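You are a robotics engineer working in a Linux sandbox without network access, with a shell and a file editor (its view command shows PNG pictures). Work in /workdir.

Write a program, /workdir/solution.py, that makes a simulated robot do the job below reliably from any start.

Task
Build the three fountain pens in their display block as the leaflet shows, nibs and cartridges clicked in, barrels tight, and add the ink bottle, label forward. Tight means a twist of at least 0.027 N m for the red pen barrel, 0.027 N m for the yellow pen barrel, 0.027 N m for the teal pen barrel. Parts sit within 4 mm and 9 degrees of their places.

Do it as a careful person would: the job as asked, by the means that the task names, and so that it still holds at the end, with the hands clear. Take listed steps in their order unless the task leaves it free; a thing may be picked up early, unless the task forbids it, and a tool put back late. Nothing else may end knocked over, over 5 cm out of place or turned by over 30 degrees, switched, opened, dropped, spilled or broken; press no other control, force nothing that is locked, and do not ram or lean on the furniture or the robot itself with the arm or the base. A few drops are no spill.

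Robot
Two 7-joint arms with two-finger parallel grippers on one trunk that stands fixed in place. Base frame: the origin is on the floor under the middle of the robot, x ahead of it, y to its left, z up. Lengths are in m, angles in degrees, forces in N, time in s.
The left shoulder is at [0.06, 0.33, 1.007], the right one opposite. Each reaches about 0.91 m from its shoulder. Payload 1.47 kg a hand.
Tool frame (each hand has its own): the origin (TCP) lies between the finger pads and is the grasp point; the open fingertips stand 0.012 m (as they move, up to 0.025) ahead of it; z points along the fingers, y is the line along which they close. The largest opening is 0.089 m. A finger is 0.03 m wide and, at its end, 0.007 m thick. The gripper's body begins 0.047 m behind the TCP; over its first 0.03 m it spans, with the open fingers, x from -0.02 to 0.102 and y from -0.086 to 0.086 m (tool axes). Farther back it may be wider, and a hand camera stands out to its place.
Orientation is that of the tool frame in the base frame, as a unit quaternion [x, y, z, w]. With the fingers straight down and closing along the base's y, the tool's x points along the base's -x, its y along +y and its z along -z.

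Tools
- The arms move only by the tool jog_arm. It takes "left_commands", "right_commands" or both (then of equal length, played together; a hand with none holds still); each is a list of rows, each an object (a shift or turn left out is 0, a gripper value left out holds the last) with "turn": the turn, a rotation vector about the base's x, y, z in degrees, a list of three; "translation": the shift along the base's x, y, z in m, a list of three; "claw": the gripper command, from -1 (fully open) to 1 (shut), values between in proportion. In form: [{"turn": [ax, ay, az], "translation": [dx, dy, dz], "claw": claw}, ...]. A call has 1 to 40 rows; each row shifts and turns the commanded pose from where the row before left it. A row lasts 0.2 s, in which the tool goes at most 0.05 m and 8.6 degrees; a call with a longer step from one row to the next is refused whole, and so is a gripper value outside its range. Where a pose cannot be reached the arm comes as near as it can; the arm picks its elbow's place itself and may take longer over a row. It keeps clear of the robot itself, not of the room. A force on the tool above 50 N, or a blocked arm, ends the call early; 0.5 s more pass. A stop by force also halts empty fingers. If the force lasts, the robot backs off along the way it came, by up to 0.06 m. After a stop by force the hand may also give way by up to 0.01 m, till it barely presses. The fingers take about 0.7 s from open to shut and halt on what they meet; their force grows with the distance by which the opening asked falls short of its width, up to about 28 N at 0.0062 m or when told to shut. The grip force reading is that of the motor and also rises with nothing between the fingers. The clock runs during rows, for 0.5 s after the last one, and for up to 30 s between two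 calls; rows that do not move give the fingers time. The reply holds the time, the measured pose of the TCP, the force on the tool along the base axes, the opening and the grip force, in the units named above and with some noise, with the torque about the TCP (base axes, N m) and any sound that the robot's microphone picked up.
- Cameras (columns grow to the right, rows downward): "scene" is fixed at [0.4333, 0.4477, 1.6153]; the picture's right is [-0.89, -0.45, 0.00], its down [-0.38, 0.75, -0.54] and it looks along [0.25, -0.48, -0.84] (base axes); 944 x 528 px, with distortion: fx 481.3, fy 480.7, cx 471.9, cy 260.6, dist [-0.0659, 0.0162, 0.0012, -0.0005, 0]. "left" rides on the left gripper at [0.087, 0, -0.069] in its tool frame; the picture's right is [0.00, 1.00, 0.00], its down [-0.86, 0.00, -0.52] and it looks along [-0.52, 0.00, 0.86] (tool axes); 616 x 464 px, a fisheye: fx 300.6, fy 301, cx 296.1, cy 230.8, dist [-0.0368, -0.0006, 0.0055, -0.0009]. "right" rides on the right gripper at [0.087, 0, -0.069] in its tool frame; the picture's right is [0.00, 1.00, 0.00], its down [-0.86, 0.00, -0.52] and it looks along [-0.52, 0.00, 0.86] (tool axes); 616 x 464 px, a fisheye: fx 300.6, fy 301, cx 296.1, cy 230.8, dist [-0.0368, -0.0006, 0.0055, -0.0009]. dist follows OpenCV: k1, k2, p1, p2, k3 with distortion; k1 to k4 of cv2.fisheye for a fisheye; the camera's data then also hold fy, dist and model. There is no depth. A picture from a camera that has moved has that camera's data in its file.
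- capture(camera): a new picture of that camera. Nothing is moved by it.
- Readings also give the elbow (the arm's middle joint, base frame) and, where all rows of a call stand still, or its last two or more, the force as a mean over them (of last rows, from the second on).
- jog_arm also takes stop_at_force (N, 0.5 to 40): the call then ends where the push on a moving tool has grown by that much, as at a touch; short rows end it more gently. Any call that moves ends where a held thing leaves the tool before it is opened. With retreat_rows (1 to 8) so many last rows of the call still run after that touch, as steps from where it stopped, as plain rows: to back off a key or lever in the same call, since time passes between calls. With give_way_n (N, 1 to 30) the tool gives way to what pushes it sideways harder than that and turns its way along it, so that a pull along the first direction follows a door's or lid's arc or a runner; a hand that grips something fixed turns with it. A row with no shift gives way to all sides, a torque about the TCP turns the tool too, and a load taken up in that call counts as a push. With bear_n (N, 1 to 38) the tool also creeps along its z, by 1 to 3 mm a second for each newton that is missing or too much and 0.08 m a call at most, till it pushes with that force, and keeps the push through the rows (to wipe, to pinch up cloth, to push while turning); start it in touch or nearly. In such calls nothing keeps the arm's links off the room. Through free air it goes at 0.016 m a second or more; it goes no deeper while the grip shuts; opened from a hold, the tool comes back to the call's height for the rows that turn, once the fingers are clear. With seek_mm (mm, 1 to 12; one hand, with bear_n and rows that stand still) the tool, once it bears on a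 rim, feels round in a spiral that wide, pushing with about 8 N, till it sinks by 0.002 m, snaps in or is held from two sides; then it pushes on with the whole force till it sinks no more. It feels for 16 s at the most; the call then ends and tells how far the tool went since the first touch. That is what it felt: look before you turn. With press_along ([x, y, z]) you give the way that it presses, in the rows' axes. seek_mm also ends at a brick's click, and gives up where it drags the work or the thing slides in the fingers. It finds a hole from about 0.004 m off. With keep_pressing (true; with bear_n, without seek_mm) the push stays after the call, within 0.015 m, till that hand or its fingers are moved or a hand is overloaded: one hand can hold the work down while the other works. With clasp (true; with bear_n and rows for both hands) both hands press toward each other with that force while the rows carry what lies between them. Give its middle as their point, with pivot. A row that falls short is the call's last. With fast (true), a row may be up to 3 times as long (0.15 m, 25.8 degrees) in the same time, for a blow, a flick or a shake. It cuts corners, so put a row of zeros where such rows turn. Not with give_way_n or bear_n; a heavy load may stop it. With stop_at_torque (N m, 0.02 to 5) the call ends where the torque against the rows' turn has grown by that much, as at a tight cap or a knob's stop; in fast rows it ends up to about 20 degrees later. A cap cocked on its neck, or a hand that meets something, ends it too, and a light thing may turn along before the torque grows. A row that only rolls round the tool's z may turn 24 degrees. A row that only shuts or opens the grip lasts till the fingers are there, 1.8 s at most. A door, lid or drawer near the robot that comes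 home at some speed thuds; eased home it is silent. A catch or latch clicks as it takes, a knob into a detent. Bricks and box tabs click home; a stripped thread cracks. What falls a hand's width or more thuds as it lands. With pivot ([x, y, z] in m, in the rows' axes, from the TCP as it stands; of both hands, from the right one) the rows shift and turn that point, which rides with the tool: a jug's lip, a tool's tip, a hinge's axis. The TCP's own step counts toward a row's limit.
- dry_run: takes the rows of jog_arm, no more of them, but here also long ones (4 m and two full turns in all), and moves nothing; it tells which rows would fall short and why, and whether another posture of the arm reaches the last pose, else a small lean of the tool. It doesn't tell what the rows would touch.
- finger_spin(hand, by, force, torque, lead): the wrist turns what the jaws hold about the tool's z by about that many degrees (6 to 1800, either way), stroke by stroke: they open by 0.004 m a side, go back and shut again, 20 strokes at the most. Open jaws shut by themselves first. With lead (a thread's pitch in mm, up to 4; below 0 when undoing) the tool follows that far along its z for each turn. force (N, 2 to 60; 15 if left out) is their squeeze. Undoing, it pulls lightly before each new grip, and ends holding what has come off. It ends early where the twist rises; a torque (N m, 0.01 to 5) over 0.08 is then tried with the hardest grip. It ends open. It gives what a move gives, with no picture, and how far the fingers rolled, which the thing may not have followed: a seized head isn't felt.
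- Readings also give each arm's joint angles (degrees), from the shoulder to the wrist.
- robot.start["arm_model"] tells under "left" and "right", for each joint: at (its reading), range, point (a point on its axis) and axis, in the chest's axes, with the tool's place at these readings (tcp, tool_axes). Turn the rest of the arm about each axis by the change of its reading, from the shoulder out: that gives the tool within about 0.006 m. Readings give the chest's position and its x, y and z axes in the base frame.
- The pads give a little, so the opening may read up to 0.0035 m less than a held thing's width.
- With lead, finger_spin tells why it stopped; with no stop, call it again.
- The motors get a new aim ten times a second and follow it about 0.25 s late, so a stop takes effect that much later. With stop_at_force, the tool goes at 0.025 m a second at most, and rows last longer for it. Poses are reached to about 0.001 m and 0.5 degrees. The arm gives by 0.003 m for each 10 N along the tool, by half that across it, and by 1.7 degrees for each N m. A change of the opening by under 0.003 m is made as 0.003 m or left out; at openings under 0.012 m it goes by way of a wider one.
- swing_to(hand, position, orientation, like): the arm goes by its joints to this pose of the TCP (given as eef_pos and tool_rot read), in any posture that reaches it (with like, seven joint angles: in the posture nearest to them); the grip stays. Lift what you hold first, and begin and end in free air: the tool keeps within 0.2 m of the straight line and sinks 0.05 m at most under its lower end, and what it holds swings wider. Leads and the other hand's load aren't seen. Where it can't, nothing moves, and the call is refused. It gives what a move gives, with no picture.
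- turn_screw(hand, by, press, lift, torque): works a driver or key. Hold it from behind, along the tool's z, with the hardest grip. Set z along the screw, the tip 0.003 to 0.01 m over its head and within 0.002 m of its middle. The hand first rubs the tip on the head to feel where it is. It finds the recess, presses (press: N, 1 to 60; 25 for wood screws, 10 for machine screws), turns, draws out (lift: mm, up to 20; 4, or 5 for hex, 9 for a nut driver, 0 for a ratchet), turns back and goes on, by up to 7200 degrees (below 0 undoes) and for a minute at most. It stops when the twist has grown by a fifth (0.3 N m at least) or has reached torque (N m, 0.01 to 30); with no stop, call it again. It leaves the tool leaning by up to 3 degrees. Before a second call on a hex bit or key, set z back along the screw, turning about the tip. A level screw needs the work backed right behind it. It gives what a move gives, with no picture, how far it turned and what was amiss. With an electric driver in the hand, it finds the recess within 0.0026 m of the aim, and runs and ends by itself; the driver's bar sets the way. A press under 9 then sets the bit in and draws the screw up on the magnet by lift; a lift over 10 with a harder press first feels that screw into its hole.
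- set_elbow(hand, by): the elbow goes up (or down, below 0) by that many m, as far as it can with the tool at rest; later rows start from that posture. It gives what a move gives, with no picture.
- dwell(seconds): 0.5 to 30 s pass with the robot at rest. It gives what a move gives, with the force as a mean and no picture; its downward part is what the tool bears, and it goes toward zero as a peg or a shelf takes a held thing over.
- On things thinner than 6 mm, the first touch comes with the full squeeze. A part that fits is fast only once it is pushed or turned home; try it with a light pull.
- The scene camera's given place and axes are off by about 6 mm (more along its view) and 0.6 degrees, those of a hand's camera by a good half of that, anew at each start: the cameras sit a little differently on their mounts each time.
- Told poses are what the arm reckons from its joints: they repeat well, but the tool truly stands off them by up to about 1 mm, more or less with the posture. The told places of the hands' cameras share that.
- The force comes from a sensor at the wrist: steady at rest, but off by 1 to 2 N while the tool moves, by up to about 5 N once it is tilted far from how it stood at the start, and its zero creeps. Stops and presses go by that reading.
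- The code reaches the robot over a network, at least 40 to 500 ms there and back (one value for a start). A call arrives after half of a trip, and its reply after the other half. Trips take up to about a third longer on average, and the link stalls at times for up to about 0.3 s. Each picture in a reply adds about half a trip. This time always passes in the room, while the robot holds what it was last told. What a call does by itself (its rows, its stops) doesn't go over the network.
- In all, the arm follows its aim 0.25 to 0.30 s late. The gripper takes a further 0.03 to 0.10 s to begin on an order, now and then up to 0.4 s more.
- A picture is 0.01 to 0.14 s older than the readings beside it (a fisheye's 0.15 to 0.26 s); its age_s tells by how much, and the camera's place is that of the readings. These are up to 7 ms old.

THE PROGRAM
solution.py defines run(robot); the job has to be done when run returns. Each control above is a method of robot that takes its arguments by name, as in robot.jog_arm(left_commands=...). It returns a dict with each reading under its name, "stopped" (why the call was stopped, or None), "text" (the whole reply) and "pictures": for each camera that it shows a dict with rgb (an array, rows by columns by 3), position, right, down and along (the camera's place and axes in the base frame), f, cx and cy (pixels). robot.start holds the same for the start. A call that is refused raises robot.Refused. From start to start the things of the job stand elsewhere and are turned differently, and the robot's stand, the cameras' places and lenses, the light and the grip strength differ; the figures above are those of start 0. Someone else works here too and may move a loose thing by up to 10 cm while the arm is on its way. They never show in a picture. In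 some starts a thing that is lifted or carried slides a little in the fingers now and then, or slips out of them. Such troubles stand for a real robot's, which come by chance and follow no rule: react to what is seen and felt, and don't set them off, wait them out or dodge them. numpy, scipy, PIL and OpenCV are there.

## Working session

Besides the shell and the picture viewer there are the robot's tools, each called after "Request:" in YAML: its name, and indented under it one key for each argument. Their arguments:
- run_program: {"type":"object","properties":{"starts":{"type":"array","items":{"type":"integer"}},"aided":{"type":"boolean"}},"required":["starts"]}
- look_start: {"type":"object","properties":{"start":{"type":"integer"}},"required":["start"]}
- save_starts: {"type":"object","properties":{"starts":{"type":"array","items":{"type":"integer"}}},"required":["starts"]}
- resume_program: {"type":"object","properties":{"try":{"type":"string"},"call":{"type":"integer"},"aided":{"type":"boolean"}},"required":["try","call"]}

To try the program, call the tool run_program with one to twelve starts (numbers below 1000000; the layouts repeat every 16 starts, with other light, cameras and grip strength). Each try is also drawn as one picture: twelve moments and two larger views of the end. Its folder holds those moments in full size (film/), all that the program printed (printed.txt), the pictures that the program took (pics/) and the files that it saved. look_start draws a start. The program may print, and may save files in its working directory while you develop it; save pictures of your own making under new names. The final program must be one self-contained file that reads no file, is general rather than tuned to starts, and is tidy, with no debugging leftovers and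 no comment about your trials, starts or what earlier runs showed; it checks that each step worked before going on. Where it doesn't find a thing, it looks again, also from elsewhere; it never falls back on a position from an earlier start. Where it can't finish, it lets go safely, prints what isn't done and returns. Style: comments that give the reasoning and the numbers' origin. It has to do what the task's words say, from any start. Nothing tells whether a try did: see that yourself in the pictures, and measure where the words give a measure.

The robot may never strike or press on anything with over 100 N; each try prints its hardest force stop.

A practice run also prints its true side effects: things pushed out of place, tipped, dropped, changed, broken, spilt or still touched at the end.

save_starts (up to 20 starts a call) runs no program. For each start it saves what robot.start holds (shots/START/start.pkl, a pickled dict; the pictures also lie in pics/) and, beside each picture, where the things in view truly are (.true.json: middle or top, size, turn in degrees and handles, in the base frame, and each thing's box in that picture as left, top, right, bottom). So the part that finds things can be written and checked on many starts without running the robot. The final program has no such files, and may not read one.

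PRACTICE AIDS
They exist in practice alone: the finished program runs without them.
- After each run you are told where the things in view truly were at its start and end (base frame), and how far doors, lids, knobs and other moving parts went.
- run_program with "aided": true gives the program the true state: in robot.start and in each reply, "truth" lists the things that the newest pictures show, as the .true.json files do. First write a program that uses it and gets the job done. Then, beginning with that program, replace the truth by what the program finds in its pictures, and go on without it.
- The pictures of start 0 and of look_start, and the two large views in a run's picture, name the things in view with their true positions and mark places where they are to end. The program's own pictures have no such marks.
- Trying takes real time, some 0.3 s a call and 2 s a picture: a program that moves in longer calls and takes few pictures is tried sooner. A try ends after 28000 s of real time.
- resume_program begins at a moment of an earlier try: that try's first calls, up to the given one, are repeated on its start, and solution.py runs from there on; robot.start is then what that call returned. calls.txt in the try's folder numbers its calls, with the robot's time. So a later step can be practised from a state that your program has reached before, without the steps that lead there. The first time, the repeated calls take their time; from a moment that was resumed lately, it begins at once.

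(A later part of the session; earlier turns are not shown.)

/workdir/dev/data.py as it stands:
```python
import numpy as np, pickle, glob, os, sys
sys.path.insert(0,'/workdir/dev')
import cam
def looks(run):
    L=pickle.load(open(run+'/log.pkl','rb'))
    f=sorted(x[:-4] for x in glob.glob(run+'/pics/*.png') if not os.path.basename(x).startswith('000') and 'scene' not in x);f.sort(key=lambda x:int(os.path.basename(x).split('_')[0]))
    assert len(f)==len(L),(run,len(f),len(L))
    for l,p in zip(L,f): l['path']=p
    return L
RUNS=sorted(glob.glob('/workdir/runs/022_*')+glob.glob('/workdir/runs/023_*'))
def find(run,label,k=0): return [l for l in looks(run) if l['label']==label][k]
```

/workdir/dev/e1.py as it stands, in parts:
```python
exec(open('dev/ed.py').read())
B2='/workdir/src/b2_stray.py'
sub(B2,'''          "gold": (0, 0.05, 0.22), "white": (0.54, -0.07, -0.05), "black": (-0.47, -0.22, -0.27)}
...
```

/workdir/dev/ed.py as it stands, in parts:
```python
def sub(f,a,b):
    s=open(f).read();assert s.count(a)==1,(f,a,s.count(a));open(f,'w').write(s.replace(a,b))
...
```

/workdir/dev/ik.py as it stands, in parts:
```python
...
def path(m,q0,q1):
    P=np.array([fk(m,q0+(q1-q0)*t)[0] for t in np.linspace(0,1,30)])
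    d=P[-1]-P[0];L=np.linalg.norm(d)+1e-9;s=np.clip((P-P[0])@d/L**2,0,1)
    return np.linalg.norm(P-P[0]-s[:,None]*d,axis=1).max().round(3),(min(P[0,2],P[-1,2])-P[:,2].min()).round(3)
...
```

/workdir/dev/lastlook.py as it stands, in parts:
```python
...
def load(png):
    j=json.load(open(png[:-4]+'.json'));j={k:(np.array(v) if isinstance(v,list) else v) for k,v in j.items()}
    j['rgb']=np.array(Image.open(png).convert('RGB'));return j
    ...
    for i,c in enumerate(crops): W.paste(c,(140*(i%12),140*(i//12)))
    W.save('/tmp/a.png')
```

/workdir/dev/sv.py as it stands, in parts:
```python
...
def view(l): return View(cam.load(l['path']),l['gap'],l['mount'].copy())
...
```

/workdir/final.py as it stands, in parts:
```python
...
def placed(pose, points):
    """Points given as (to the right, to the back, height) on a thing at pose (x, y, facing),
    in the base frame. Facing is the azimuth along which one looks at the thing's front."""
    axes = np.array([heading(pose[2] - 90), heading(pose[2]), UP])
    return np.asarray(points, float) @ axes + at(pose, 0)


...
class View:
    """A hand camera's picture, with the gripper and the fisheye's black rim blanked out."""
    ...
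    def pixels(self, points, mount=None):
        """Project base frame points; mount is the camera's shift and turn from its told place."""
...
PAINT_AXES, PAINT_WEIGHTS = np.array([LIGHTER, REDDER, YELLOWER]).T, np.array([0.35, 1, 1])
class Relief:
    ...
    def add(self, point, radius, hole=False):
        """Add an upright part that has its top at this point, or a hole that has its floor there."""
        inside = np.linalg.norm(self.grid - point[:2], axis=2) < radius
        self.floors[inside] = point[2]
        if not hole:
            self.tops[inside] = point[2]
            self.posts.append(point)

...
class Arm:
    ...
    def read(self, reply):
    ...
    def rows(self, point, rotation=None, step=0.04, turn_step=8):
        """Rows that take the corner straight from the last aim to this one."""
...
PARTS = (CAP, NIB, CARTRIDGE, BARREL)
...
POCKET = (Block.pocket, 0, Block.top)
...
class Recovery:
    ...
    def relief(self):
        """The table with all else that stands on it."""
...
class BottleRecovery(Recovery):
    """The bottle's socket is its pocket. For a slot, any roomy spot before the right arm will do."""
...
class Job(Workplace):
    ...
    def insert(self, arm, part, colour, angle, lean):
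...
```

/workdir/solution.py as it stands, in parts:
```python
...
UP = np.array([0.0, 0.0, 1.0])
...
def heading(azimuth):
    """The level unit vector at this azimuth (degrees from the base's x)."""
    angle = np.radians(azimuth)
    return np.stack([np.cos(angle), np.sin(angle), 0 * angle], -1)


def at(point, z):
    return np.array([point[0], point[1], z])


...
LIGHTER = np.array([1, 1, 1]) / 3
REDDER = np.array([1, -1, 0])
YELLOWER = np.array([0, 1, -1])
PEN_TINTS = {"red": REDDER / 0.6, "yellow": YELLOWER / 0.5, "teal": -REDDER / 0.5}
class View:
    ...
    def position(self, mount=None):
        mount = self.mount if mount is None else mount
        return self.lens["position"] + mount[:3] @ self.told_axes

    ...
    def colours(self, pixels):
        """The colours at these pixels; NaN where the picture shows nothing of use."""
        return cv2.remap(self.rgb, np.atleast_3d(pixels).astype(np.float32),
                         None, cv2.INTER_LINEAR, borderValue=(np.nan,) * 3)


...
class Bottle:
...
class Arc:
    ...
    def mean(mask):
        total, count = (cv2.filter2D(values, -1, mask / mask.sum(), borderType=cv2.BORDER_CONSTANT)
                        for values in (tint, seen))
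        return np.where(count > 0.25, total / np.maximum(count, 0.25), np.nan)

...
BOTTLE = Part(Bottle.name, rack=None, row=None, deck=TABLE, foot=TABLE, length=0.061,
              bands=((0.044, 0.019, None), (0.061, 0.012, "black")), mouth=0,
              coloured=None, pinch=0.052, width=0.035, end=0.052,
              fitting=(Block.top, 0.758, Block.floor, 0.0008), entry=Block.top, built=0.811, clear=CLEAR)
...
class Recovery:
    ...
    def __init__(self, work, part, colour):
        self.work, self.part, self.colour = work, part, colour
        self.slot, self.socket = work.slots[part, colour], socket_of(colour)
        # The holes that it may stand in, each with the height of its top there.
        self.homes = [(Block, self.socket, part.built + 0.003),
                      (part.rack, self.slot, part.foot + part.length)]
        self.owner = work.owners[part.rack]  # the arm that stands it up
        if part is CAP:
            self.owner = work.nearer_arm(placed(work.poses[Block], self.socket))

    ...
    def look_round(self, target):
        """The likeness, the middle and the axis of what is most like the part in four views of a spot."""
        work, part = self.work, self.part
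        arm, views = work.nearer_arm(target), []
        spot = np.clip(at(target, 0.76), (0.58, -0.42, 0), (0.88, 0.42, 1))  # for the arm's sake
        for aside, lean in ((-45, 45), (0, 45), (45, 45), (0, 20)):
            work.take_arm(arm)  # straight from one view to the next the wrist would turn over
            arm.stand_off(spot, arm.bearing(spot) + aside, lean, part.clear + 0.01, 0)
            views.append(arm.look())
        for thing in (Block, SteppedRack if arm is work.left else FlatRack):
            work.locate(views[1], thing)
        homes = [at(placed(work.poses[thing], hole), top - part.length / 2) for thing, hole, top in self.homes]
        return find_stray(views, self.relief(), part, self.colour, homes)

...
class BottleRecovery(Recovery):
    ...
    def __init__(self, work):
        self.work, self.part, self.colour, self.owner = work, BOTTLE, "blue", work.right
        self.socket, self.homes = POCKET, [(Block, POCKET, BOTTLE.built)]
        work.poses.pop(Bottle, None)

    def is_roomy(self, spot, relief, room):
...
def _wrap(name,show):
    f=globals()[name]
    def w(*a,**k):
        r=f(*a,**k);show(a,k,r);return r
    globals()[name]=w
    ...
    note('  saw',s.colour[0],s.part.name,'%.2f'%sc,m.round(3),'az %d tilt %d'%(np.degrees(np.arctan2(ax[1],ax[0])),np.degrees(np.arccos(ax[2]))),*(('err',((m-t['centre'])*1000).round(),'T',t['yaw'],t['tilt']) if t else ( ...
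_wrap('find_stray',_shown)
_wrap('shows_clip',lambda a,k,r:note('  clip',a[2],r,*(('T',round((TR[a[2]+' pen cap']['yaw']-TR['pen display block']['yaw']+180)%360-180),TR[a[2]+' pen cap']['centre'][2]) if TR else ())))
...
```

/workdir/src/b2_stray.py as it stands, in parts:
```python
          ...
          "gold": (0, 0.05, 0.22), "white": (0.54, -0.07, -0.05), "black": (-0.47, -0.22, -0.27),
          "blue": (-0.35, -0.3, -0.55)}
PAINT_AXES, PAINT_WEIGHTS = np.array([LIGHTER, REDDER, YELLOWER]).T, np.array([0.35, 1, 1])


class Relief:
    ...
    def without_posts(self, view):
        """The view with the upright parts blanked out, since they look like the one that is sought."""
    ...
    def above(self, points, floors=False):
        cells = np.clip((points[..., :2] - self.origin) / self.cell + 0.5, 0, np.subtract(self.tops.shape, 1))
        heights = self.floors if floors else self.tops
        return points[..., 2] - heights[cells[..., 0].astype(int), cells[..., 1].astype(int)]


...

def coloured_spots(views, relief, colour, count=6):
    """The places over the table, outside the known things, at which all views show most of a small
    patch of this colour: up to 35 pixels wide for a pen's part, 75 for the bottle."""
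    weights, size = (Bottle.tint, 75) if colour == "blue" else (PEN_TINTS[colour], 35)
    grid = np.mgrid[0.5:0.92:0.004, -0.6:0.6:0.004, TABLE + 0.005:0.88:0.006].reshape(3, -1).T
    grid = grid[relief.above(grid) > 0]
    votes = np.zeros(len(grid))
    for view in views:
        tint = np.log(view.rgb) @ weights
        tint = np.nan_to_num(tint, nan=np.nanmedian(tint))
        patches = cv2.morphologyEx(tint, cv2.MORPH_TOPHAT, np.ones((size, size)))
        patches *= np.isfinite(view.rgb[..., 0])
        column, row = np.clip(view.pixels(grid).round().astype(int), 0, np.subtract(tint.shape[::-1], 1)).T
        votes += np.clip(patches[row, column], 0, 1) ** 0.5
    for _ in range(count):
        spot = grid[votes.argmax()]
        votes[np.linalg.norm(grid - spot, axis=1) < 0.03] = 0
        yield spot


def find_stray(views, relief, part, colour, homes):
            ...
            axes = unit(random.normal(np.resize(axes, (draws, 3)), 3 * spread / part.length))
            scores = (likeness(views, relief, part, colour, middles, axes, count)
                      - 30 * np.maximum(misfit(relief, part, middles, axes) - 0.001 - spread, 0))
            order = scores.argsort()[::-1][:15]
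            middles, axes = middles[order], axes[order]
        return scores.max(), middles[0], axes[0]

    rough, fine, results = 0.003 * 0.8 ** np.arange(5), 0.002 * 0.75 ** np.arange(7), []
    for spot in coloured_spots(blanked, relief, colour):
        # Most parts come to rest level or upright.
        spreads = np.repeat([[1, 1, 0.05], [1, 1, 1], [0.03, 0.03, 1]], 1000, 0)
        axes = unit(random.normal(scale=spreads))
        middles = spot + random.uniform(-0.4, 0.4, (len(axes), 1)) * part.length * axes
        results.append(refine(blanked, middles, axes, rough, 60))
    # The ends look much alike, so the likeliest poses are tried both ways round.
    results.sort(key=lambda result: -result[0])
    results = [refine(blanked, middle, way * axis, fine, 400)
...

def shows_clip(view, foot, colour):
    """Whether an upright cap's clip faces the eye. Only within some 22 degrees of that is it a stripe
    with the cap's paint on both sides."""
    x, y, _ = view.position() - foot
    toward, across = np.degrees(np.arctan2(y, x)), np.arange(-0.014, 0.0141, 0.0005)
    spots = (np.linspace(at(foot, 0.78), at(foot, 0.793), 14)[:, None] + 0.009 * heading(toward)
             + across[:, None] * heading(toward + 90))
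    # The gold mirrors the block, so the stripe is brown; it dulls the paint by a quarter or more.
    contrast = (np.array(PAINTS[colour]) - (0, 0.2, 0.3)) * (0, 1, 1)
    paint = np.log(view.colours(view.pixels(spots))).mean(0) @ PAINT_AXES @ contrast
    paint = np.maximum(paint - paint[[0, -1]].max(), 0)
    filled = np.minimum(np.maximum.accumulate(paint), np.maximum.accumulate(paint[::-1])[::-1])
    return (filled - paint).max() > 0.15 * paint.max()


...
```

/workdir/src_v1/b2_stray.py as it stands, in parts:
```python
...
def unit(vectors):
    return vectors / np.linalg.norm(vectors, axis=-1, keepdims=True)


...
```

Request:
run_program:
  starts: [1,2,3,4]
  aided: true

```text
start 1: the program ran to its end; ended at 1429 s after 719 calls; force stops 0; side effects: none; picture: runs/075_start1/film.png
truly, at the start (base frame, m): pen display block middle [0.791, -0.009, 0.756], turned -78.0 degrees; red pen cap middle [0.643, 0.234, 0.775], turned -103.0 degrees; yellow pen cap middle [0.63, 0.176, 0.775], turned -103.0 degrees; teal pen cap middle [0.657, 0.292, 0.775], turned -103.0 degrees; square ink bottle middle [0.607, -0.105, 0.77], turned -72.0 degrees; red nib unit middle [0.57, 0.19, 0.785], turned -103.0 degrees; red ink cartridge middle [0.671, -0.316, 0.769], turned -85.0 degrees; red pen barrel middle [0.725, -0.251, 0.785], turned -85.0 degrees; yellow nib unit middle [0.597, 0.306, 0.785], turned -103.0 degrees; yellow ink cartridge middle [0.666, -0.256, 0.769], turned -85.0 degrees; yellow pen barrel middle [0.731, -0.311, 0.785], turned -85.0 degrees; teal nib unit middle [0.583, 0.248, 0.785], turned -103.0 degrees; teal ink cartridge middle [0.661, -0.196, 0.769], turned -85.0 degrees; teal pen barrel middle [0.72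, -0.191, 0.785], turned -85.0 degrees; pen parts rack middle [0.696, -0.254, 0.75], turned -85.0 degrees
truly, at the end (base frame, m): pen display block middle [0.791, -0.009, 0.756], turned -78.0 degrees; red pen cap middle [0.643, 0.234, 0.775], turned -103.0 degrees; yellow pen cap middle [0.63, 0.176, 0.775], turned -103.0 degrees; teal pen cap middle [0.657, 0.292, 0.775], turned -103.0 degrees; square ink bottle middle [0.574, -0.199, 0.771], turned 104.0 degrees; red nib unit middle [0.57, 0.19, 0.785], turned -103.0 degrees; red ink cartridge middle [0.671, -0.316, 0.769], turned -85.0 degrees; red pen barrel middle [0.725, -0.251, 0.785], turned -85.0 degrees; yellow nib unit middle [0.597, 0.306, 0.785], turned -103.0 degrees; yellow ink cartridge middle [0.666, -0.256, 0.769], turned -85.0 degrees; yellow pen barrel middle [0.731, -0.311, 0.785], turned -85.0 degrees; teal nib unit middle [0.583, 0.248, 0.785], turned -103.0 degrees; teal ink cartridge middle [0.661, -0.196, 0.769], turned -85.0 degrees; teal pen barrel middle [0.72, -0.191, 0.785], turned -85.0 degrees; pen parts rack middle [0.696, -0.254, 0.75], turned -85.0 degrees; pen parts rack middle [0.615, 0.241, 0.765], turned -103.0 degrees
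  saw b ink bottle 0.52 [ 0.797 -0.094  0.779] az -175 tilt 74 err [ -4.   8. -14.] T -74.0 58
  saw b ink bottle 0.55 [ 0.8   -0.103  0.788] az -144 tilt 59 err [-1. -1. -5.] T -74.0 58
  saw b ink bottle 0.39 [ 0.795 -0.082  0.791] az 163 tilt 68 err [-6. 20. -2.] T -74.0 58
  saw b ink bottle 0.54 [ 0.8   -0.103  0.787] az -142 tilt 67 err [-1. -1. -6.] T -74.0 58
  saw b ink bottle 0.58 [ 0.796 -0.101  0.789] az -158 tilt 79 err [-5.  1. -4.] T -74.0 58
  saw b ink bottle 0.52 [ 0.799 -0.101  0.783] az -151 tilt 71 err [ -2.   1. -10.] T -74.0 58
  Grip r aside 5 lean 35 skew 0.02 lev 45
  saw b ink bottle 0.64 [ 0.587 -0.282  0.76 ] az -79 tilt 91 err [ 0. -1.  3.] T 13.0 90
  saw b ink bottle 0.45 [ 0.809 -0.092  0.78 ] az 134 tilt 2 err [222. 189.  23.] T 13.0 90
  saw b ink bottle 0.54 [ 0.808 -0.093  0.78 ] az 54 tilt 2 err [221. 188.  23.] T 13.0 90
  saw b ink bottle 0.28 [0.812 0.594 0.773] az -138 tilt 165 err [225. 875.  16.] T 13.0 90
  saw b ink bottle 0.65 [ 0.587 -0.282  0.761] az -78 tilt 93 err [ 0. -1.  4.] T 13.0 90
  saw b ink bottle 0.50 [ 0.807 -0.089  0.784] az 89 tilt 17 err [220. 192.  27.] T 13.0 90
  saw b ink bottle 0.53 [ 0.807 -0.093  0.78 ] az 78 tilt 2 err [220. 188.  23.] T 13.0 90
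  saw b ink bottle 0.27 [ 0.809 -0.092  0.782] az 116 tilt 11 err [222. 189.  25.] T 13.0 90
  saw b ink bottle 0.44 [ 0.807 -0.093  0.78 ] az -140 tilt 3 err [220. 188.  23.] T 13.0 90
  saw b ink bottle 0.53 [ 0.807 -0.092  0.78 ] az 179 tilt 1 err [220. 189.  23.] T 13.0 90
  Grip r aside -85 lean -25 skew 0.04 up 68
  saw b ink bottle 0.54 [ 0.581 -0.197  0.775] az 14 tilt 48 err [7. 2. 4.] T 104.0 0
  saw b ink bottle 0.45 [ 0.808 -0.092  0.78 ] az 135 tilt 2 err [234. 107.   9.] T 104.0 0
  saw b ink bottle 0.54 [ 0.808 -0.093  0.78 ] az 66 tilt 2 err [234. 106.   9.] T 104.0 0
  saw b ink bottle 0.26 [0.805 0.588 0.767] az -25 tilt 123 err [231. 787.  -4.] T 104.0 0
  saw b ink bottle 0.51 [ 0.572 -0.198  0.773] az 56 tilt 4 err [-2.  1.  2.] T 104.0 0
  saw b ink bottle 0.53 [ 0.563 -0.202  0.768] az -167 tilt 71 err [-11.  -3.  -3.] T 104.0 0
  saw b ink bottle 0.50 [ 0.807 -0.088  0.783] az 85 tilt 16 err [233. 111.  12.] T 104.0 0
TIME
EXC Traceback (most recent call last):
  File "solution.py", line 1590, in run
    try: _run(Spy(robot))
         ~~~~^^^^^^^^^^^^
  File "solution.py", line 1626, in _run
    _run0(robot)
    ~~~~~^^^^^^^
  File "solution.py", line 1503, in run
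    if not (Block in job.poses and job.attempt(Bottle.

start 2: the program ran to its end; ended at 1168 s after 591 calls; force stops 0; side effects: none; picture: runs/075_start2/film.png
truly, at the start (base frame, m): pen display block middle [0.689, -0.001, 0.756], turned -69.0 degrees; red pen cap middle [0.737, 0.28, 0.775], turned -98.0 degrees; yellow pen cap middle [0.729, 0.22, 0.775], turned -98.0 degrees; teal pen cap middle [0.745, 0.339, 0.775], turned -98.0 degrees; square ink bottle middle [0.581, -0.23, 0.77], turned -47.0 degrees; red nib unit middle [0.668, 0.229, 0.785], turned -98.0 degrees; red ink cartridge middle [0.704, -0.331, 0.769], turned -114.0 degrees; red pen barrel middle [0.784, -0.301, 0.785], turned -114.0 degrees; yellow nib unit middle [0.684, 0.348, 0.785], turned -98.0 degrees; yellow ink cartridge middle [0.729, -0.276, 0.769], turned -114.0 degrees; yellow pen barrel middle [0.759, -0.356, 0.785], turned -114.0 degrees; teal nib unit middle [0.676, 0.288, 0.785], turned -98.0 degrees; teal ink cartridge middle [0.753, -0.222, 0.769], turned -114.0 degrees; teal pen barrel middle [0.808, -0.246, 0.785], turned -114.0 degrees
truly, at the end (base frame, m): pen display block middle [0.689, -0.001, 0.756], turned -69.0 degrees; red pen cap middle [0.737, 0.28, 0.775], turned -98.0 degrees; yellow pen cap middle [0.729, 0.22, 0.775], turned -98.0 degrees; teal pen cap middle [0.745, 0.339, 0.775], turned -98.0 degrees; square ink bottle middle [0.593, -0.334, 0.77], turned 94.0 degrees; red nib unit middle [0.668, 0.229, 0.785], turned -98.0 degrees; red ink cartridge middle [0.704, -0.331, 0.769], turned -114.0 degrees; red pen barrel middle [0.784, -0.301, 0.785], turned -114.0 degrees; yellow nib unit middle [0.684,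 0.348, 0.785], turned -98.0 degrees; yellow ink cartridge middle [0.729, -0.276, 0.769], turned -114.0 degrees; yellow pen barrel middle [0.759, -0.356, 0.785], turned -114.0 degrees; teal nib unit middle [0.676, 0.288, 0.785], turned -98.0 degrees; teal ink cartridge middle [0.753, -0.222, 0.769], turned -114.0 degrees; teal pen barrel middle [0.808, -0.246, 0.785], turned -114.0 degrees; pen parts rack middle [0.709, 0.284, 0.765], turned -98.0 degrees; pen parts rack middle [0.756, -0.289, 0.75], turned -114.0 degrees
 -37 tilt 84 err [8. 2. 5.] T -162.0 90
  saw b ink bottle 0.62 [ 0.626 -0.099  0.764] az 149 tilt 76 err [-2.  2.  7.] T -162.0 90
  saw b ink bottle 0.50 [ 0.637 -0.103  0.774] az 113 tilt 22 err [ 9. -2. 17.] T -162.0 90
  saw b ink bottle 0.61 [ 0.627 -0.099  0.765] az 147 tilt 75 err [-1.  2.  8.] T -162.0 90
  saw b ink bottle 0.31 [ 0.722 -0.082  0.783] az -71 tilt 15 err [94. 19. 26.] T -162.0 90
  saw b ink bottle 0.36 [ 0.628 -0.09   0.759] az -162 tilt 103 err [ 0. 11.  2.] T -162.0 90
  saw b ink bottle 0.63 [ 0.627 -0.099  0.761] az 150 tilt 87 err [-1.  2.  4.] T -162.0 90
  saw b ink bottle 0.43 [ 0.631 -0.098  0.759] az 137 tilt 88 err [3. 3. 2.] T -162.0 90
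  saw b ink bottle 0.60 [ 0.625 -0.098  0.768] az 150 tilt 73 err [-3.  3. 11.] T -162.0 90
  Grip r aside 120 lean -20 skew 0.18 up 67
  saw b ink bottle 0.53 [ 0.581 -0.203  0.77 ] az -169 tilt 68 err [-9. -2. -1.] T -165.0 0
  saw b ink bottle 0.48 [ 0.722 -0.076  0.784] az 70 tilt 21 err [132. 125.  13.] T -165.0 0
  saw b ink bottle 0.53 [ 0.721 -0.08   0.78 ] az 76 tilt 3 err [131. 121.   9.] T -165.0 0
  saw b ink bottle 0.27 [ 0.714 -0.076  0.803] az 162 tilt 18 err [124. 125.  32.] T -165.0 0
  saw b ink bottle 0.54 [ 0.595 -0.207  0.762] az -81 tilt 106 err [ 5. -6. -9.] T -165.0 0
  saw b ink bottle 0.54 [ 0.581 -0.203  0.77 ] az -168 tilt 68 err [-9. -2. -1.] T -165.0 0
  saw b ink bottle 0.26 [ 0.721 -0.083  0.783] az -39 tilt 11 err [131. 118.  12.] T -165.0 0
  saw b ink bottle 0.25 [ 0.724 -0.084  0.782] az 59 tilt 12 err [134. 117.  11.] T -165.0 0
  saw b ink bottle 0.35 [ 0.72  -0.081  0.781] az 102 tilt 6 err [130. 120.  10.] T -165.0 0
  Grip r aside 0 lean 35 skew 0.03 lev 56
  saw b ink bottle 0.51 [ 0.595 -0.335  0.772] az -15 tilt 157 err [ 2. -1.  2.] T 94.0 0
  saw b ink bottle 0.48 [ 0.722 -0.076  0.784] az 71 tilt 21 err [129. 258.  14.] T 94.0 0
  saw b ink bottle 0.53 [ 0.722 -0.08   0.78 ] az 136 tilt 1 err [129. 254.  10.] T 94.0 0
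  saw b ink bottle 0.28 [ 0.714 -0.073  0.802] az 131 tilt 27 err [121. 261.  32.] T 94.0 0
  saw b ink bottle 0.53 [ 0.593 -0.324  0.769] az 100 tilt 72 err [ 0. 10. -1.] T 94.0 0
  saw b ink bottle 0.26 [ 0.723 -0.083  0.784] az -72 tilt 9 err [130. 251.  14.] T 94.0 0
  saw b ink bottle 0.25 [ 0.723 -0.083  0.783] az 58 tilt 12 err [130. 251.  13.] T 94.0 0
  saw b ink bottle 0.35 [ 0.718 -0.081  0.783] az -170 tilt 12 err [125. 253.  13.] T 94.0 0
RECOVERED blue ink bottle in pen
END True [0.593, -0.334, 0.77] 163 0 Done.

start 3: the program ran to its end; ended at 909 s after 447 calls; force stops 0; side effects: none; picture: runs/075_start3/film.png
truly, at the start (base frame, m): pen display block middle [0.739, 0.003, 0.756], turned -63.0 degrees; red pen cap middle [0.726, 0.285, 0.775], turned -57.0 degrees; yellow pen cap middle [0.759, 0.235, 0.775], turned -57.0 degrees; teal pen cap middle [0.694, 0.335, 0.775], turned -57.0 degrees; square ink bottle middle [0.555, -0.118, 0.77], turned -89.0 degrees; red nib unit middle [0.707, 0.201, 0.785], turned -57.0 degrees; red ink cartridge middle [0.67, -0.33, 0.769], turned -120.0 degrees; red pen barrel middle [0.752, -0.308, 0.785], turned -120.0 degrees; yellow nib unit middle [0.642, 0.302, 0.785], turned -57.0 degrees; yellow ink cartridge middle [0.7, -0.278, 0.769], turned -120.0 degrees; yellow pen barrel middle [0.722, -0.36, 0.785], turned -120.0 degrees; teal nib unit middle [0.674, 0.252, 0.785], turned -57.0 degrees; teal ink cartridge middle [0.729, -0.226, 0.769], turned -120.0 degrees; teal pen barrel middle [0.781, -0.256, 0.785], turned -120.0 degrees; pack of birthday cards middle [0.566, -0.87, 0.95], turned -90.0 degrees; pack of birthday cards middle [0.7, -0.737, 1.197], turned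 180.0 degrees
truly, at the end (base frame, m): pen display block middle [0.739, 0.003, 0.756], turned -63.0 degrees; red pen cap middle [0.726, 0.285, 0.775], turned -57.0 degrees; yellow pen cap middle [0.759, 0.235, 0.775], turned -57.0 degrees; teal pen cap middle [0.694, 0.335, 0.775], turned -57.0 degrees; square ink bottle middle [0.592, -0.334, 0.77], turned -176.0 degrees; red nib unit middle [0.707, 0.201, 0.785], turned -57.0 degrees; red ink cartridge middle [0.67, -0.33, 0.769], turned -120.0 degrees; red pen barrel middle [0.752, -0.308, 0.785], turned -120.0 degrees; yellow nib unit middle [0.642, 0.302, 0.785], turned -57.0 degrees; yellow ink cartridge middle [0.7, -0.278, 0.769], turned -120.0 degrees; yellow pen barrel middle [0.722, -0.36, 0.785], turned -120.0 degrees; teal nib unit middle [0.674, 0.252, 0.785], turned -57.0 degrees; teal ink cartridge middle [0.729, -0.226, 0.769], turned -120.0 degrees; teal pen barrel middle [0.781, -0.256, 0.785], turned -120.0 degrees; pen parts rack middle [0.702, 0.269, 0.765], turned -57.0 degrees; pen parts rack middle [0.726, -0.293, 0.75], turned -120.0 degrees
DROP 0.18 [ 0.594 -0.104  0.885]
UNFINISHED ink bottle add_bottle it slipped from the fingers
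  saw b ink bottle 0.53 [ 0.606 -0.107  0.768] az -159 tilt 72 err [-9. -3. -2.] T -69.0 0
  saw b ink bottle 0.47 [ 0.613 -0.096  0.766] az 119 tilt 76 err [-2.  8. -4.] T -69.0 0
  saw b ink bottle 0.53 [ 0.605 -0.106  0.772] az -163 tilt 63 err [-10.  -2.   2.] T -69.0 0
  saw b ink bottle 0.52 [ 0.616 -0.112  0.768] az -76 tilt 71 err [ 1. -8. -2.] T -69.0 0
  saw b ink bottle 0.53 [ 0.605 -0.107  0.772] az -161 tilt 63 err [-10.  -3.   2.] T -69.0 0
  saw b ink bottle 0.53 [ 0.616 -0.114  0.771] az -54 tilt 157 err [  1. -10.   1.] T -69.0 0
  saw b ink bottle 0.53 [ 0.605 -0.107  0.772] az -161 tilt 63 err [-10.  -3.   2.] T -69.0 0
  saw b ink bottle 0.51 [ 0.773 -0.066  0.776] az 113 tilt 72 err [158.  38.   6.] T -69.0 0
  saw b ink bottle 0.53 [ 0.777 -0.073  0.781] az 92 tilt 5 err [162.  31.  11.] T -69.0 0
  saw b ink bottle 0.25 [ 0.779 -0.075  0.78 ] az -99 tilt 1 err [164.  29.  10.] T -69.0 0
  saw b ink bottle 0.44 [ 0.772 -0.074  0.785] az -175 tilt 25 err [157.  30.  15.] T -69.0 0
  saw b ink bottle 0.53 [ 0.777 -0.073  0.78 ] az 177 tilt 2 err [162.  31.  10.] T -69.0 0
  Grip r aside -5 lean 30 skew 0.02 lev 56
  saw b ink bottle 0.50 [ 0.593 -0.323  0.77 ] az 106 tilt 70 err [ 1. 11. -0.] T -176.0 0
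  saw b ink bottle 0.44 [ 0.776 -0.071  0.783] az 64 tilt 12 err [184. 263.  13.] T -176.0 0
  saw b ink bottle 0.53 [ 0.778 -0.073  0.78 ] az 113 tilt 1 err [186. 261.  10.] T -176.0 0
  saw b ink bottle 0.28 [0.827 0.593 0.774] az -45 tilt 164 err [235. 927.   4.] T -176.0 0
  saw b ink bottle 0.52 [ 0.592 -0.324  0.769] az 101 tilt 72 err [ 0. 10. -1.] T -176.0 0
  saw b ink bottle 0.51 [ 0.773 -0.066  0.776] az 117 tilt 72 err [181. 268.   6.] T -176.0 0
  saw b ink bottle 0.53 [ 0.777 -0.073  0.781] az 98 tilt 5 err [185. 261.  11.] T -176.0 0
  saw b ink bottle 0.25 [ 0.779 -0.076  0.78 ] az -43 tilt 1 err [187. 258.  10.] T -176.0 0
  saw b ink bottle 0.43 [ 0.773 -0.073  0.784] az 178 tilt 19 err [181. 261.  14.] T -176.0 0
  saw b ink bottle 0.53 [ 0.777 -0.073  0.78 ] az 103 tilt 3 err [185. 261.  10.] T -176.0 0
RECOVERED blue ink bottle in pen
END True [0.592, -0.334, 0.77] -113 0 Done.

start 4: the program ran to its end; ended at 453 s after 237 calls; force stops 0; side effects: none; picture: runs/075_start4/film.png
truly, at the start (base frame, m): pen display block middle [0.696, 0.024, 0.756], turned -96.0 degrees; red pen cap middle [0.705, 0.262, 0.775], turned -93.0 degrees; yellow pen cap middle [0.702, 0.202, 0.775], turned -93.0 degrees; teal pen cap middle [0.707, 0.322, 0.775], turned -93.0 degrees; square ink bottle middle [0.574, -0.187, 0.77], turned -55.0 degrees; red nib unit middle [0.64, 0.205, 0.785], turned -93.0 degrees; red ink cartridge middle [0.729, -0.305, 0.769], turned -99.0 degrees; red pen barrel middle [0.798, -0.255, 0.785], turned -99.0 degrees; yellow nib unit middle [0.646, 0.325, 0.785], turned -93.0 degrees; yellow ink cartridge middle [0.739, -0.245, 0.769], turned -99.0 degrees; yellow pen barrel middle [0.788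, -0.314, 0.785], turned -99.0 degrees; teal nib unit middle [0.643, 0.265, 0.785], turned -93.0 degrees; teal ink cartridge middle [0.748, -0.186, 0.769], turned -99.0 degrees; teal pen barrel middle [0.807, -0.196, 0.785], turned -99.0 degrees
truly, at the end (base frame, m): pen display block middle [0.696, 0.024, 0.756], turned -96.0 degrees; red pen cap middle [0.705, 0.262, 0.775], turned -93.0 degrees; yellow pen cap middle [0.702, 0.202, 0.775], turned -93.0 degrees; teal pen cap middle [0.707, 0.322, 0.775], turned -93.0 degrees; square ink bottle middle [0.584, -0.282, 0.77], turned -62.0 degrees; red nib unit middle [0.64, 0.205, 0.785], turned -93.0 degrees; red ink cartridge middle [0.729, -0.305, 0.769], turned -99.0 degrees; red pen barrel middle [0.798, -0.255, 0.785], turned -99.0 degrees; yellow nib unit middle [0.646, 0.325, 0.785], turned -93.0 degrees; yellow ink cartridge middle [0.739, -0.245, 0.769], turned -99.0 degrees; yellow pen barrel middle [0.788, -0.314, 0.785], turned -99.0 degrees; teal nib unit middle [0.643, 0.265, 0.785], turned -93.0 degrees; teal ink cartridge middle [0.748, -0.186, 0.769], turned -99.0 degrees; teal pen barrel middle [0.807, -0.196, 0.785], turned -99.0 degrees; pen parts rack middle [0.676, 0.263, 0.765], turned -93.0 degrees; pen parts rack middle [0.768, -0.25, 0.75], turned -99.0 degrees
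UNFINISHED ink bottle add_bottle it was not between the fingers
  saw b ink bottle 0.53 [ 0.582 -0.276  0.766] az 123 tilt 78 err [-2.  6. -4.] T -62.0 0
  saw b ink bottle 0.52 [ 0.575 -0.287  0.77 ] az -156 tilt 67 err [-9. -5.  0.] T -62.0 0
  saw b ink bottle 0.50 [ 0.688 -0.061  0.782] az 22 tilt 11 err [104. 221.  12.] T -62.0 0
  saw b ink bottle 0.53 [ 0.688 -0.061  0.78 ] az 115 tilt 1 err [104. 221.  10.] T -62.0 0
  saw b ink bottle 0.35 [ 0.683 -0.065  0.783] az 146 tilt 12 err [ 99. 217.  13.] T -62.0 0
  saw b ink bottle 0.54 [ 0.686 -0.06   0.78 ] az -159 tilt 1 err [102. 222.  10.] T -62.0 0
  saw b ink bottle 0.52 [ 0.59  -0.293  0.772] az -79 tilt 62 err [  6. -11.   2.] T -62.0 0
  saw b ink bottle 0.26 [ 0.684 -0.061  0.782] az -161 tilt 10 err [100. 221.  12.] T -62.0 0
  saw b ink bottle 0.27 [ 0.686 -0.061  0.782] az 59 tilt 8 err [102. 221.  12.] T -62.0 0
  saw b ink bottle 0.35 [ 0.688 -0.059  0.781] az 59 tilt 4 err [104. 223.  11.] T -62.0 0
RECOVERED blue ink bottle in pen
END True [0.584, -0.282, 0.77] 34 0 Done.
```

```bash
cd /workdir && cp final_v10.py solution.py && cat dev/sv.py | head -30 && cat > dev/bt.py <<'E'
import sys,glob,os,pickle,time
sys.path.insert(0,'/workdir');sys.path.insert(0,'/workdir/dev')
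from lastlook import load
from final import *
import final as F
def cases(pattern):
    out=[]
    for d in sorted(glob.glob(pattern)):
        L=pickle.load(open(d+'/log.pkl','rb'))
        ps=sorted([p for p in glob.glob(d+'/pics/*.png') if not os.path.basename(p).startswith('000')],key=lambda p:int(os.path.basename(p).split('_')[0]))
        for i,l in enumerate(L):
            s=l.get('stray')
            if s and s['part']=='ink bottle':
                out.append(dict(run=d,i=i,pics=ps[i-3:i+1],logs=L[i-3:i+1],s=s,truth=l['truth']['square ink bottle']))
    return out
def setup(c):
    views=[View(load(p),l['gap'],l['mount']) for p,l in zip(c['pics'],c['logs'])]
    P={p.name:p for p in PARTS};s=c['s']
    class W: pass
    w=W();w.poses={getattr(F,k):v for k,v in s['poses'].items()};w.added={(P[p],k) for p,k in s['added'] if p in P};w.lost={};w.slots={(P[p],k):v for (p,k),v in s['slots'].items()};w.right=None
    return views,BottleRecovery(w).relief(),w
E
cat > /tmp/t.py <<'E'
exec(open('/workdir/dev/bt.py').read())
from PIL import Image
C=cases('runs/075_start*');print(len(C));seen=set();rows=[]
for c in C:
    t=c['truth'];key=(c['run'],tuple(t['centre']))
    if key in seen: continue
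    seen.add(key);views,relief,w=setup(c);print(c['run'],c['i'],t['centre'],t['yaw'],t['tilt'])
    ims=[]
    for v in (views[0],views[2],views[3]):
        P=np.log(v.rgb)@PAINT_AXES;P-=np.nanmedian(P,(0,1))
        for pt in [t['centre']]+([placed(w.poses[Block],POCKET)] if v is views[3] else []):
            q=np.clip(v.pixels(np.array(pt)).astype(int),0,[615,463])
            cr=lambda a:np.pad(a,((40,40),(40,40),(0,0)))[q[1]:q[1]+80,q[0]:q[0]+80]
            b=np.nan_to_num(-(P[...,1]+P[...,2]))
            ims+=[cr(v.lens['rgb']),cr(np.repeat(np.clip(b*160+80,0,255).astype(np.uint8)[...,None],3,2))]
    rows.append(np.hstack(ims))
M=np.vstack(rows);n=(len(rows)+1)//2*80;M=np.hstack([M[:n],np.pad(M[n:],((0,2*n-len(M)),(0,0),(0,0)))])
Image.fromarray(M).resize((int(M.shape[1]*1.2),int(M.shape[0]*1.2))).save('/tmp/a.png')
E
python3 /tmp/t.py
```

```text
import sys;sys.path.insert(0,'/workdir/dev')
from data import *
exec(''.join(open('/workdir/src/%s.py'%n).read() for n in('a_head','b_vision','b2_stray','c_motion','d_job')))
np.set_printoptions(precision=3,suppress=True,linewidth=170)
TN={'cap':'pen cap','nib':'nib unit','cartridge':'ink cartridge','barrel':'pen barrel'}
PN={p.name:p for p in PARTS}
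def view(l): return View(cam.load(l['path']),l['gap'],l['mount'].copy())
def cases(pattern):
    for r in sorted(glob.glob('/workdir/runs/'+pattern)):
        if not os.path.exists(r+'/log.pkl'): continue
        L=looks(r)
        for i,l in enumerate(L):
            if 'stray' in l: yield r.split('/')[-1],i,L[i-3:i+1],l['stray']
def truth(ls,s): return ls[-1]['truth'].get(s['colour']+' '+TN[s['part']])
def crops(ls,s,res=None,half=50,S=3):
    t=truth(ls,s);f,a,_=res or s['result'];row=[]
    for l in ls:
        v=view(l);p=v.pixels(np.array(t['centre'])).astype(int);p=np.clip(p,0,[615,463])
        im=np.pad(v.lens['rgb'],((half,half),(half,half),(0,0)))[p[1]:p[1]+2*half,p[0]:p[0]+2*half]
        im=cv2.resize(im,None,fx=S,fy=S,interpolation=cv2.INTER_CUBIC)
        for k,q in enumerate(v.pixels(np.array([f,f+a*PN[s['part']].length]))):
            cv2.circle(im,tuple(((q-p+half+0.5)*S).astype(int)),2,[(0,0,255),(0,255,0)][k],-1)
        row.append(im)
    return np.hstack(row)
98
runs/075_start1 22 [0.63, -0.111, 0.77] -88.0 0
runs/075_start1 55 [0.801, -0.102, 0.793] -74.0 58
runs/075_start1 103 [0.587, -0.281, 0.757] 13.0 90
runs/075_start1 143 [0.574, -0.199, 0.771] 104.0 0
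runs/075_start2 23 [0.628, -0.101, 0.757] -162.0 90
runs/075_start2 75 [0.59, -0.201, 0.771] -165.0 0
runs/075_start2 111 [0.593, -0.334, 0.77] 94.0 0
runs/075_start3 22 [0.615, -0.104, 0.77] -69.0 0
runs/075_start3 70 [0.592, -0.334, 0.77] -176.0 0
runs/075_start4 23 [0.584, -0.282, 0.77] -62.0 0
```

View /tmp/a.png

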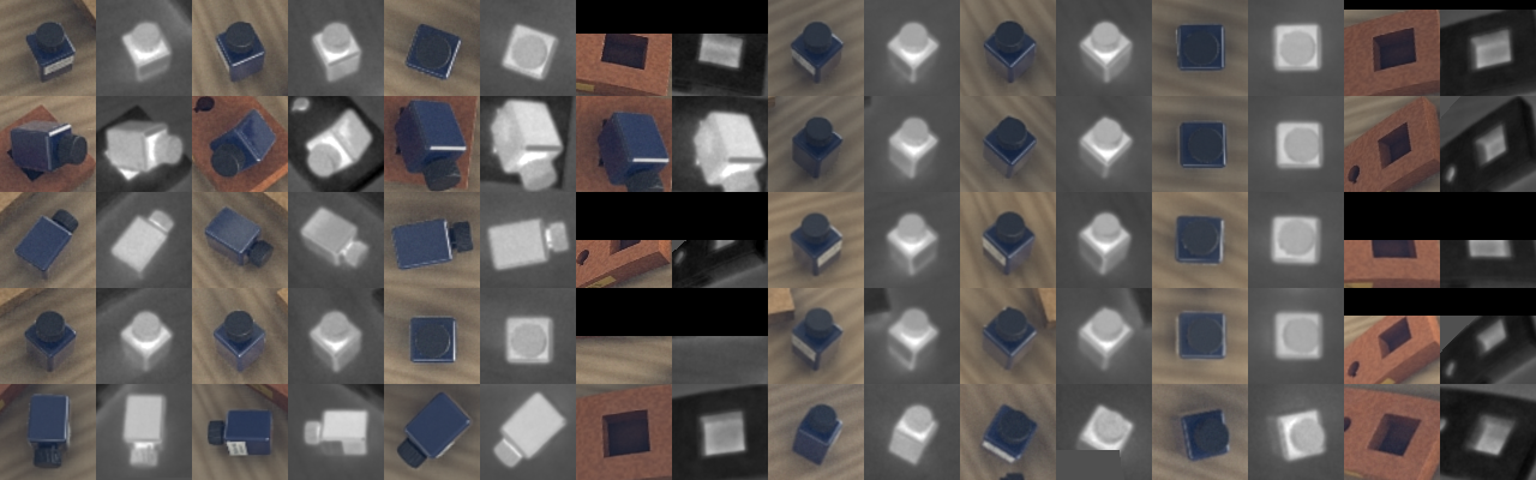

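```bash
cd /workdir && cat > dev/e2.py <<'E'
exec(open('dev/ed.py').read())
B2='/workdir/src/b2_stray.py'
sub(B2,''',
          "blue": (-0.35, -0.3, -0.55)}
''','''}
''')
sub(B2,'''def coloured_spots(views, relief, colour, count=6):
    """The places over the table, outside the known things, at which all views show most of a small
    patch of this colour: up to 35 pixels wide for a pen's part, 75 for the bottle."""
    weights, size = (Bottle.tint, 75) if colour == "blue" else (PEN_TINTS[colour], 35)
''','''def coloured_spots(views, relief, weights, size, count):
    """The places over the table, outside the known things, at which all views show most of a patch
    of this tint that is less than so many pixels wide."""
''')
sub(B2,"coloured_spots(blanked, relief, colour):","coloured_spots(blanked, relief, PEN_TINTS[colour], size=35, count=6):")
sub(B2,'''def shows_clip(view, foot, colour):''','''# The bottle's body, cap and label as boxes, each by two corners, from the body's middle.
BOTTLE_BOXES = np.array([[(-17.5, -17.5, -22), (17.5, 17.5, 22)], [(-10.5, -10.5, 22), (10.5, 10.5, 39)],
                         [(-15, -18, 0), (15, -17, 18)]]) / 1000


def bottle_clues(view, spot, spacing):
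    """Rays through a grid round a spot, and how much each speaks for (to 1) or against (to -1)
    its meeting the bottle's body, its cap and its label."""
    ahead = unit(spot - view.position())
    across = unit(np.cross(ahead, heading(90)))
    grid = np.mgrid[-0.05:0.05:spacing, -0.05:0.05:spacing].reshape(2, -1).T
    points = spot + grid[np.hypot(*grid.T) < 0.05] @ [across, np.cross(ahead, across)]
    paints = np.log(view.colours(view.pixels(points)))[:, 0] - np.nanmedian(np.log(view.rgb), (0, 1))
    # Against the table, glass and cap are 0.4 to 1 bluer and darker; the label is 0.3 to 0.7 lighter.
    blue, light = paints @ (-YELLOWER - REDDER), paints @ LIGHTER
    dark = (blue - 0.3 * light - 0.25) / 0.25
    clues = np.clip([dark, dark, (light + blue - 0.25) / 0.25], -1, 1)
    return view.position(), unit(points - view.position()), np.nan_to_num(clues)


def bottle_likeness(sights, relief, middles, turns):
    """For rows of poses, the mean of the clues that a bottle which lies so would cover."""
    score, turns = 0, turns.as_matrix()
    for eye, rays, clues in sights:
        origins, directions = (eye - middles)[:, None] @ turns, rays @ turns
        sides = (BOTTLE_BOXES[:, :, None, None] - origins) / directions
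        enters, leaves = sides.min(1).max(-1), sides.max(1).min(-1)
        depths = np.where(enters < leaves, enters, 9)  # 9 m on, a ray is under the table
        shows = relief.above(eye + depths.min(0)[..., None] * rays) > 0
        score += (shows * clues[depths.argmin(0), np.arange(len(rays))]).mean(1)
    return score / len(sights) / 0.28  # it covers about that share of the grid


def find_bottle(views, relief):
    """As find_stray, but for the bottle. Its body is nearly a cube, so it is also tried on its other sides."""
    random, results = np.random.default_rng(0), []
    views, flips = [relief.without_posts(view) for view in views], Rotation.create_group("O")
    for spot in coloured_spots(views, relief, Bottle.tint, size=75, count=3):
        middles, turns = spot[None], Rotation.random(200, random)
        for spread in 0.008 * 0.87 ** np.arange(18):
            sights = [bottle_clues(view, middles.mean(0), 0.004) for view in views]
            middles = random.normal(np.resize(middles, (200, 3)), spread)
            turns = (turns[np.arange(200) % len(turns)] * Rotation.from_rotvec(random.normal(0, 40 * spread, (200, 3)))
                     * flips[random.integers(24, size=200) * (random.random(200) < 0.4)])
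            scores = bottle_likeness(sights, relief, middles, turns)
            order = scores.argsort()[::-1][:12]
            middles, turns = middles[order], turns[order]
        axis = turns[0].apply(UP)
        results.append((scores.max(), middles[0] + 0.0085 * axis, axis))
    return max(results, key=lambda result: result[0])


def shows_clip(view, foot, colour):''')
sub(D,'''        self.socket, self.homes = POCKET, [(Block, POCKET, BOTTLE.built)]
        work.poses.pop(Bottle, None)
''','''        self.socket = POCKET
        work.poses.pop(Bottle, None)

    def match(self, views):
        return find_bottle(views, self.relief())
''')
sub(D,'''        # The holes that it may stand in, each with the height of its top there.
        self.homes = [(Block, self.socket, part.built + 0.003),
                      (part.rack, self.slot, part.foot + part.length)]
''','')
sub(D,'''        homes = [at(placed(work.poses[thing], hole), top - part.length / 2) for thing, hole, top in self.homes]
''','''        return self.match(views)

    def match(self, views):
        work, part = self.work, self.part
        homes = [at(placed(work.poses[thing], hole), top - part.length / 2) for thing, hole, top in (
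            (Block, self.socket, part.built + 0.003), (part.rack, self.slot, part.foot + part.length))]
''')
sub(D,"bands=((0.044, 0.019, None),","bands=((0.044, 0.0175, None),")
sub(I,"_wrap('find_stray',_shown)","_wrap('find_stray',_shown);_wrap('find_bottle',_shown)")
E
python3 dev/e2.py && ./mk.sh && cp final_v10.py solution.py && cat > dev/bt2.py <<'E'
exec(open('/workdir/dev/bt.py').read())
from multiprocessing import Pool
C=cases(sys.argv[1]);step=int(sys.argv[2])
def one(c):
    views,relief,w=setup(c);t=c['truth'];t0=time.time();sc,m,ax=find_bottle(views,relief)
    n=sum(np.isfinite(v.colours(v.pixels(np.array([t['centre']])))).all() for v in views)
    return '%s %3d n%d %.2f err %s az %4d tilt %3d | %4d %3d %.1fs'%(c['run'][5:],c['i'],n,sc,((m-t['centre'])*1000).round().astype(int),np.degrees(np.arctan2(ax[1],ax[0])),np.degrees(np.arccos(ax[2])),t['yaw'],t['tilt'],time.time()-t0)
with Pool(2) as p: print('\n'.join(p.map(one,C[::step])))
E
python3 -c "
from scipy.spatial.transform import Rotation as R;print(R.create_group('O').magnitude().round(2))"; OMP_NUM_THREADS=1 python3 dev/bt2.py 'runs/075_start*' 3
```

```text
[3.14 3.14 3.14 0.   2.09 2.09 2.09 2.09 2.09 2.09 2.09 2.09 1.57 1.57
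 1.57 1.57 1.57 1.57 3.14 3.14 3.14 3.14 3.14 3.14]multiprocessing.pool.RemoteTraceback: 
"""
Traceback (most recent call last):
  File "/workdir/dev/bt2.py", line 5, in one
    views,relief,w=setup(c);t=c['truth'];t0=time.time();sc,m,ax=find_bottle(views,relief)
                                                                ~~~~~~~~~~~^^^^^^^^^^^^^^
  File "/workdir/final.py", line 511, in find_bottle
    sights = [bottle_clues(view, middles.mean(0), 0.004) for view in views]
              ~~~~~~~~~~~~^^^^^^^^^^^^^^^^^^^^^^^^^^^^^^
  File "/workdir/final.py", line 483, in bottle_clues
    paints = np.log(view.colours(view.pixels(points)))[:, 0] - np.nanmedian(np.log(view.rgb), (0, 1))
                    ~~~~~~~~~~~~^^^^^^^^^^^^^^^^^^^^^
  File "/workdir/final.py", line 93, in colours
    return cv2.remap(self.rgb, np.atleast_3d(pixels).astype(np.float32),
           ~~~~~~~~~^^^^^^^^^^^^^^^^^^^^^^^^^^^^^^^^^^^^^^^^^^^^^^^^^^^^
cv2.error: OpenCV(4.12.0) /io/opencv/modules/imgproc/src/imgwarp.cpp:1821: error: (-215:Assertion failed) ((map1.type() == CV_32FC2 || map1.type() == CV_16SC2) && map2.empty()) || (map1.type() == CV_32FC1 && map2.type() == CV_32FC1) in function 'remap'

"""

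The above exception was the direct cause of the following exception:

Traceback (most recent call last):
  File "/workdir/dev/bt2.py", line 8, in <module>
    with Pool(2) as p: print('\n'.join(p.map(one,C[::step])))
                                       ~~~~~^^^^^^^^^^^^^^^
cv2.error: OpenCV(4.12.0) /io/opencv/modules/imgproc/src/imgwarp.cpp:1821: error: (-215:Assertion failed) ((map1.type() == CV_32FC2 || map1.type() == CV_16SC2) && map2.empty()) || (map1.type() == CV_32FC1 && map2.type() == CV_32FC1) in function 'remap'
```

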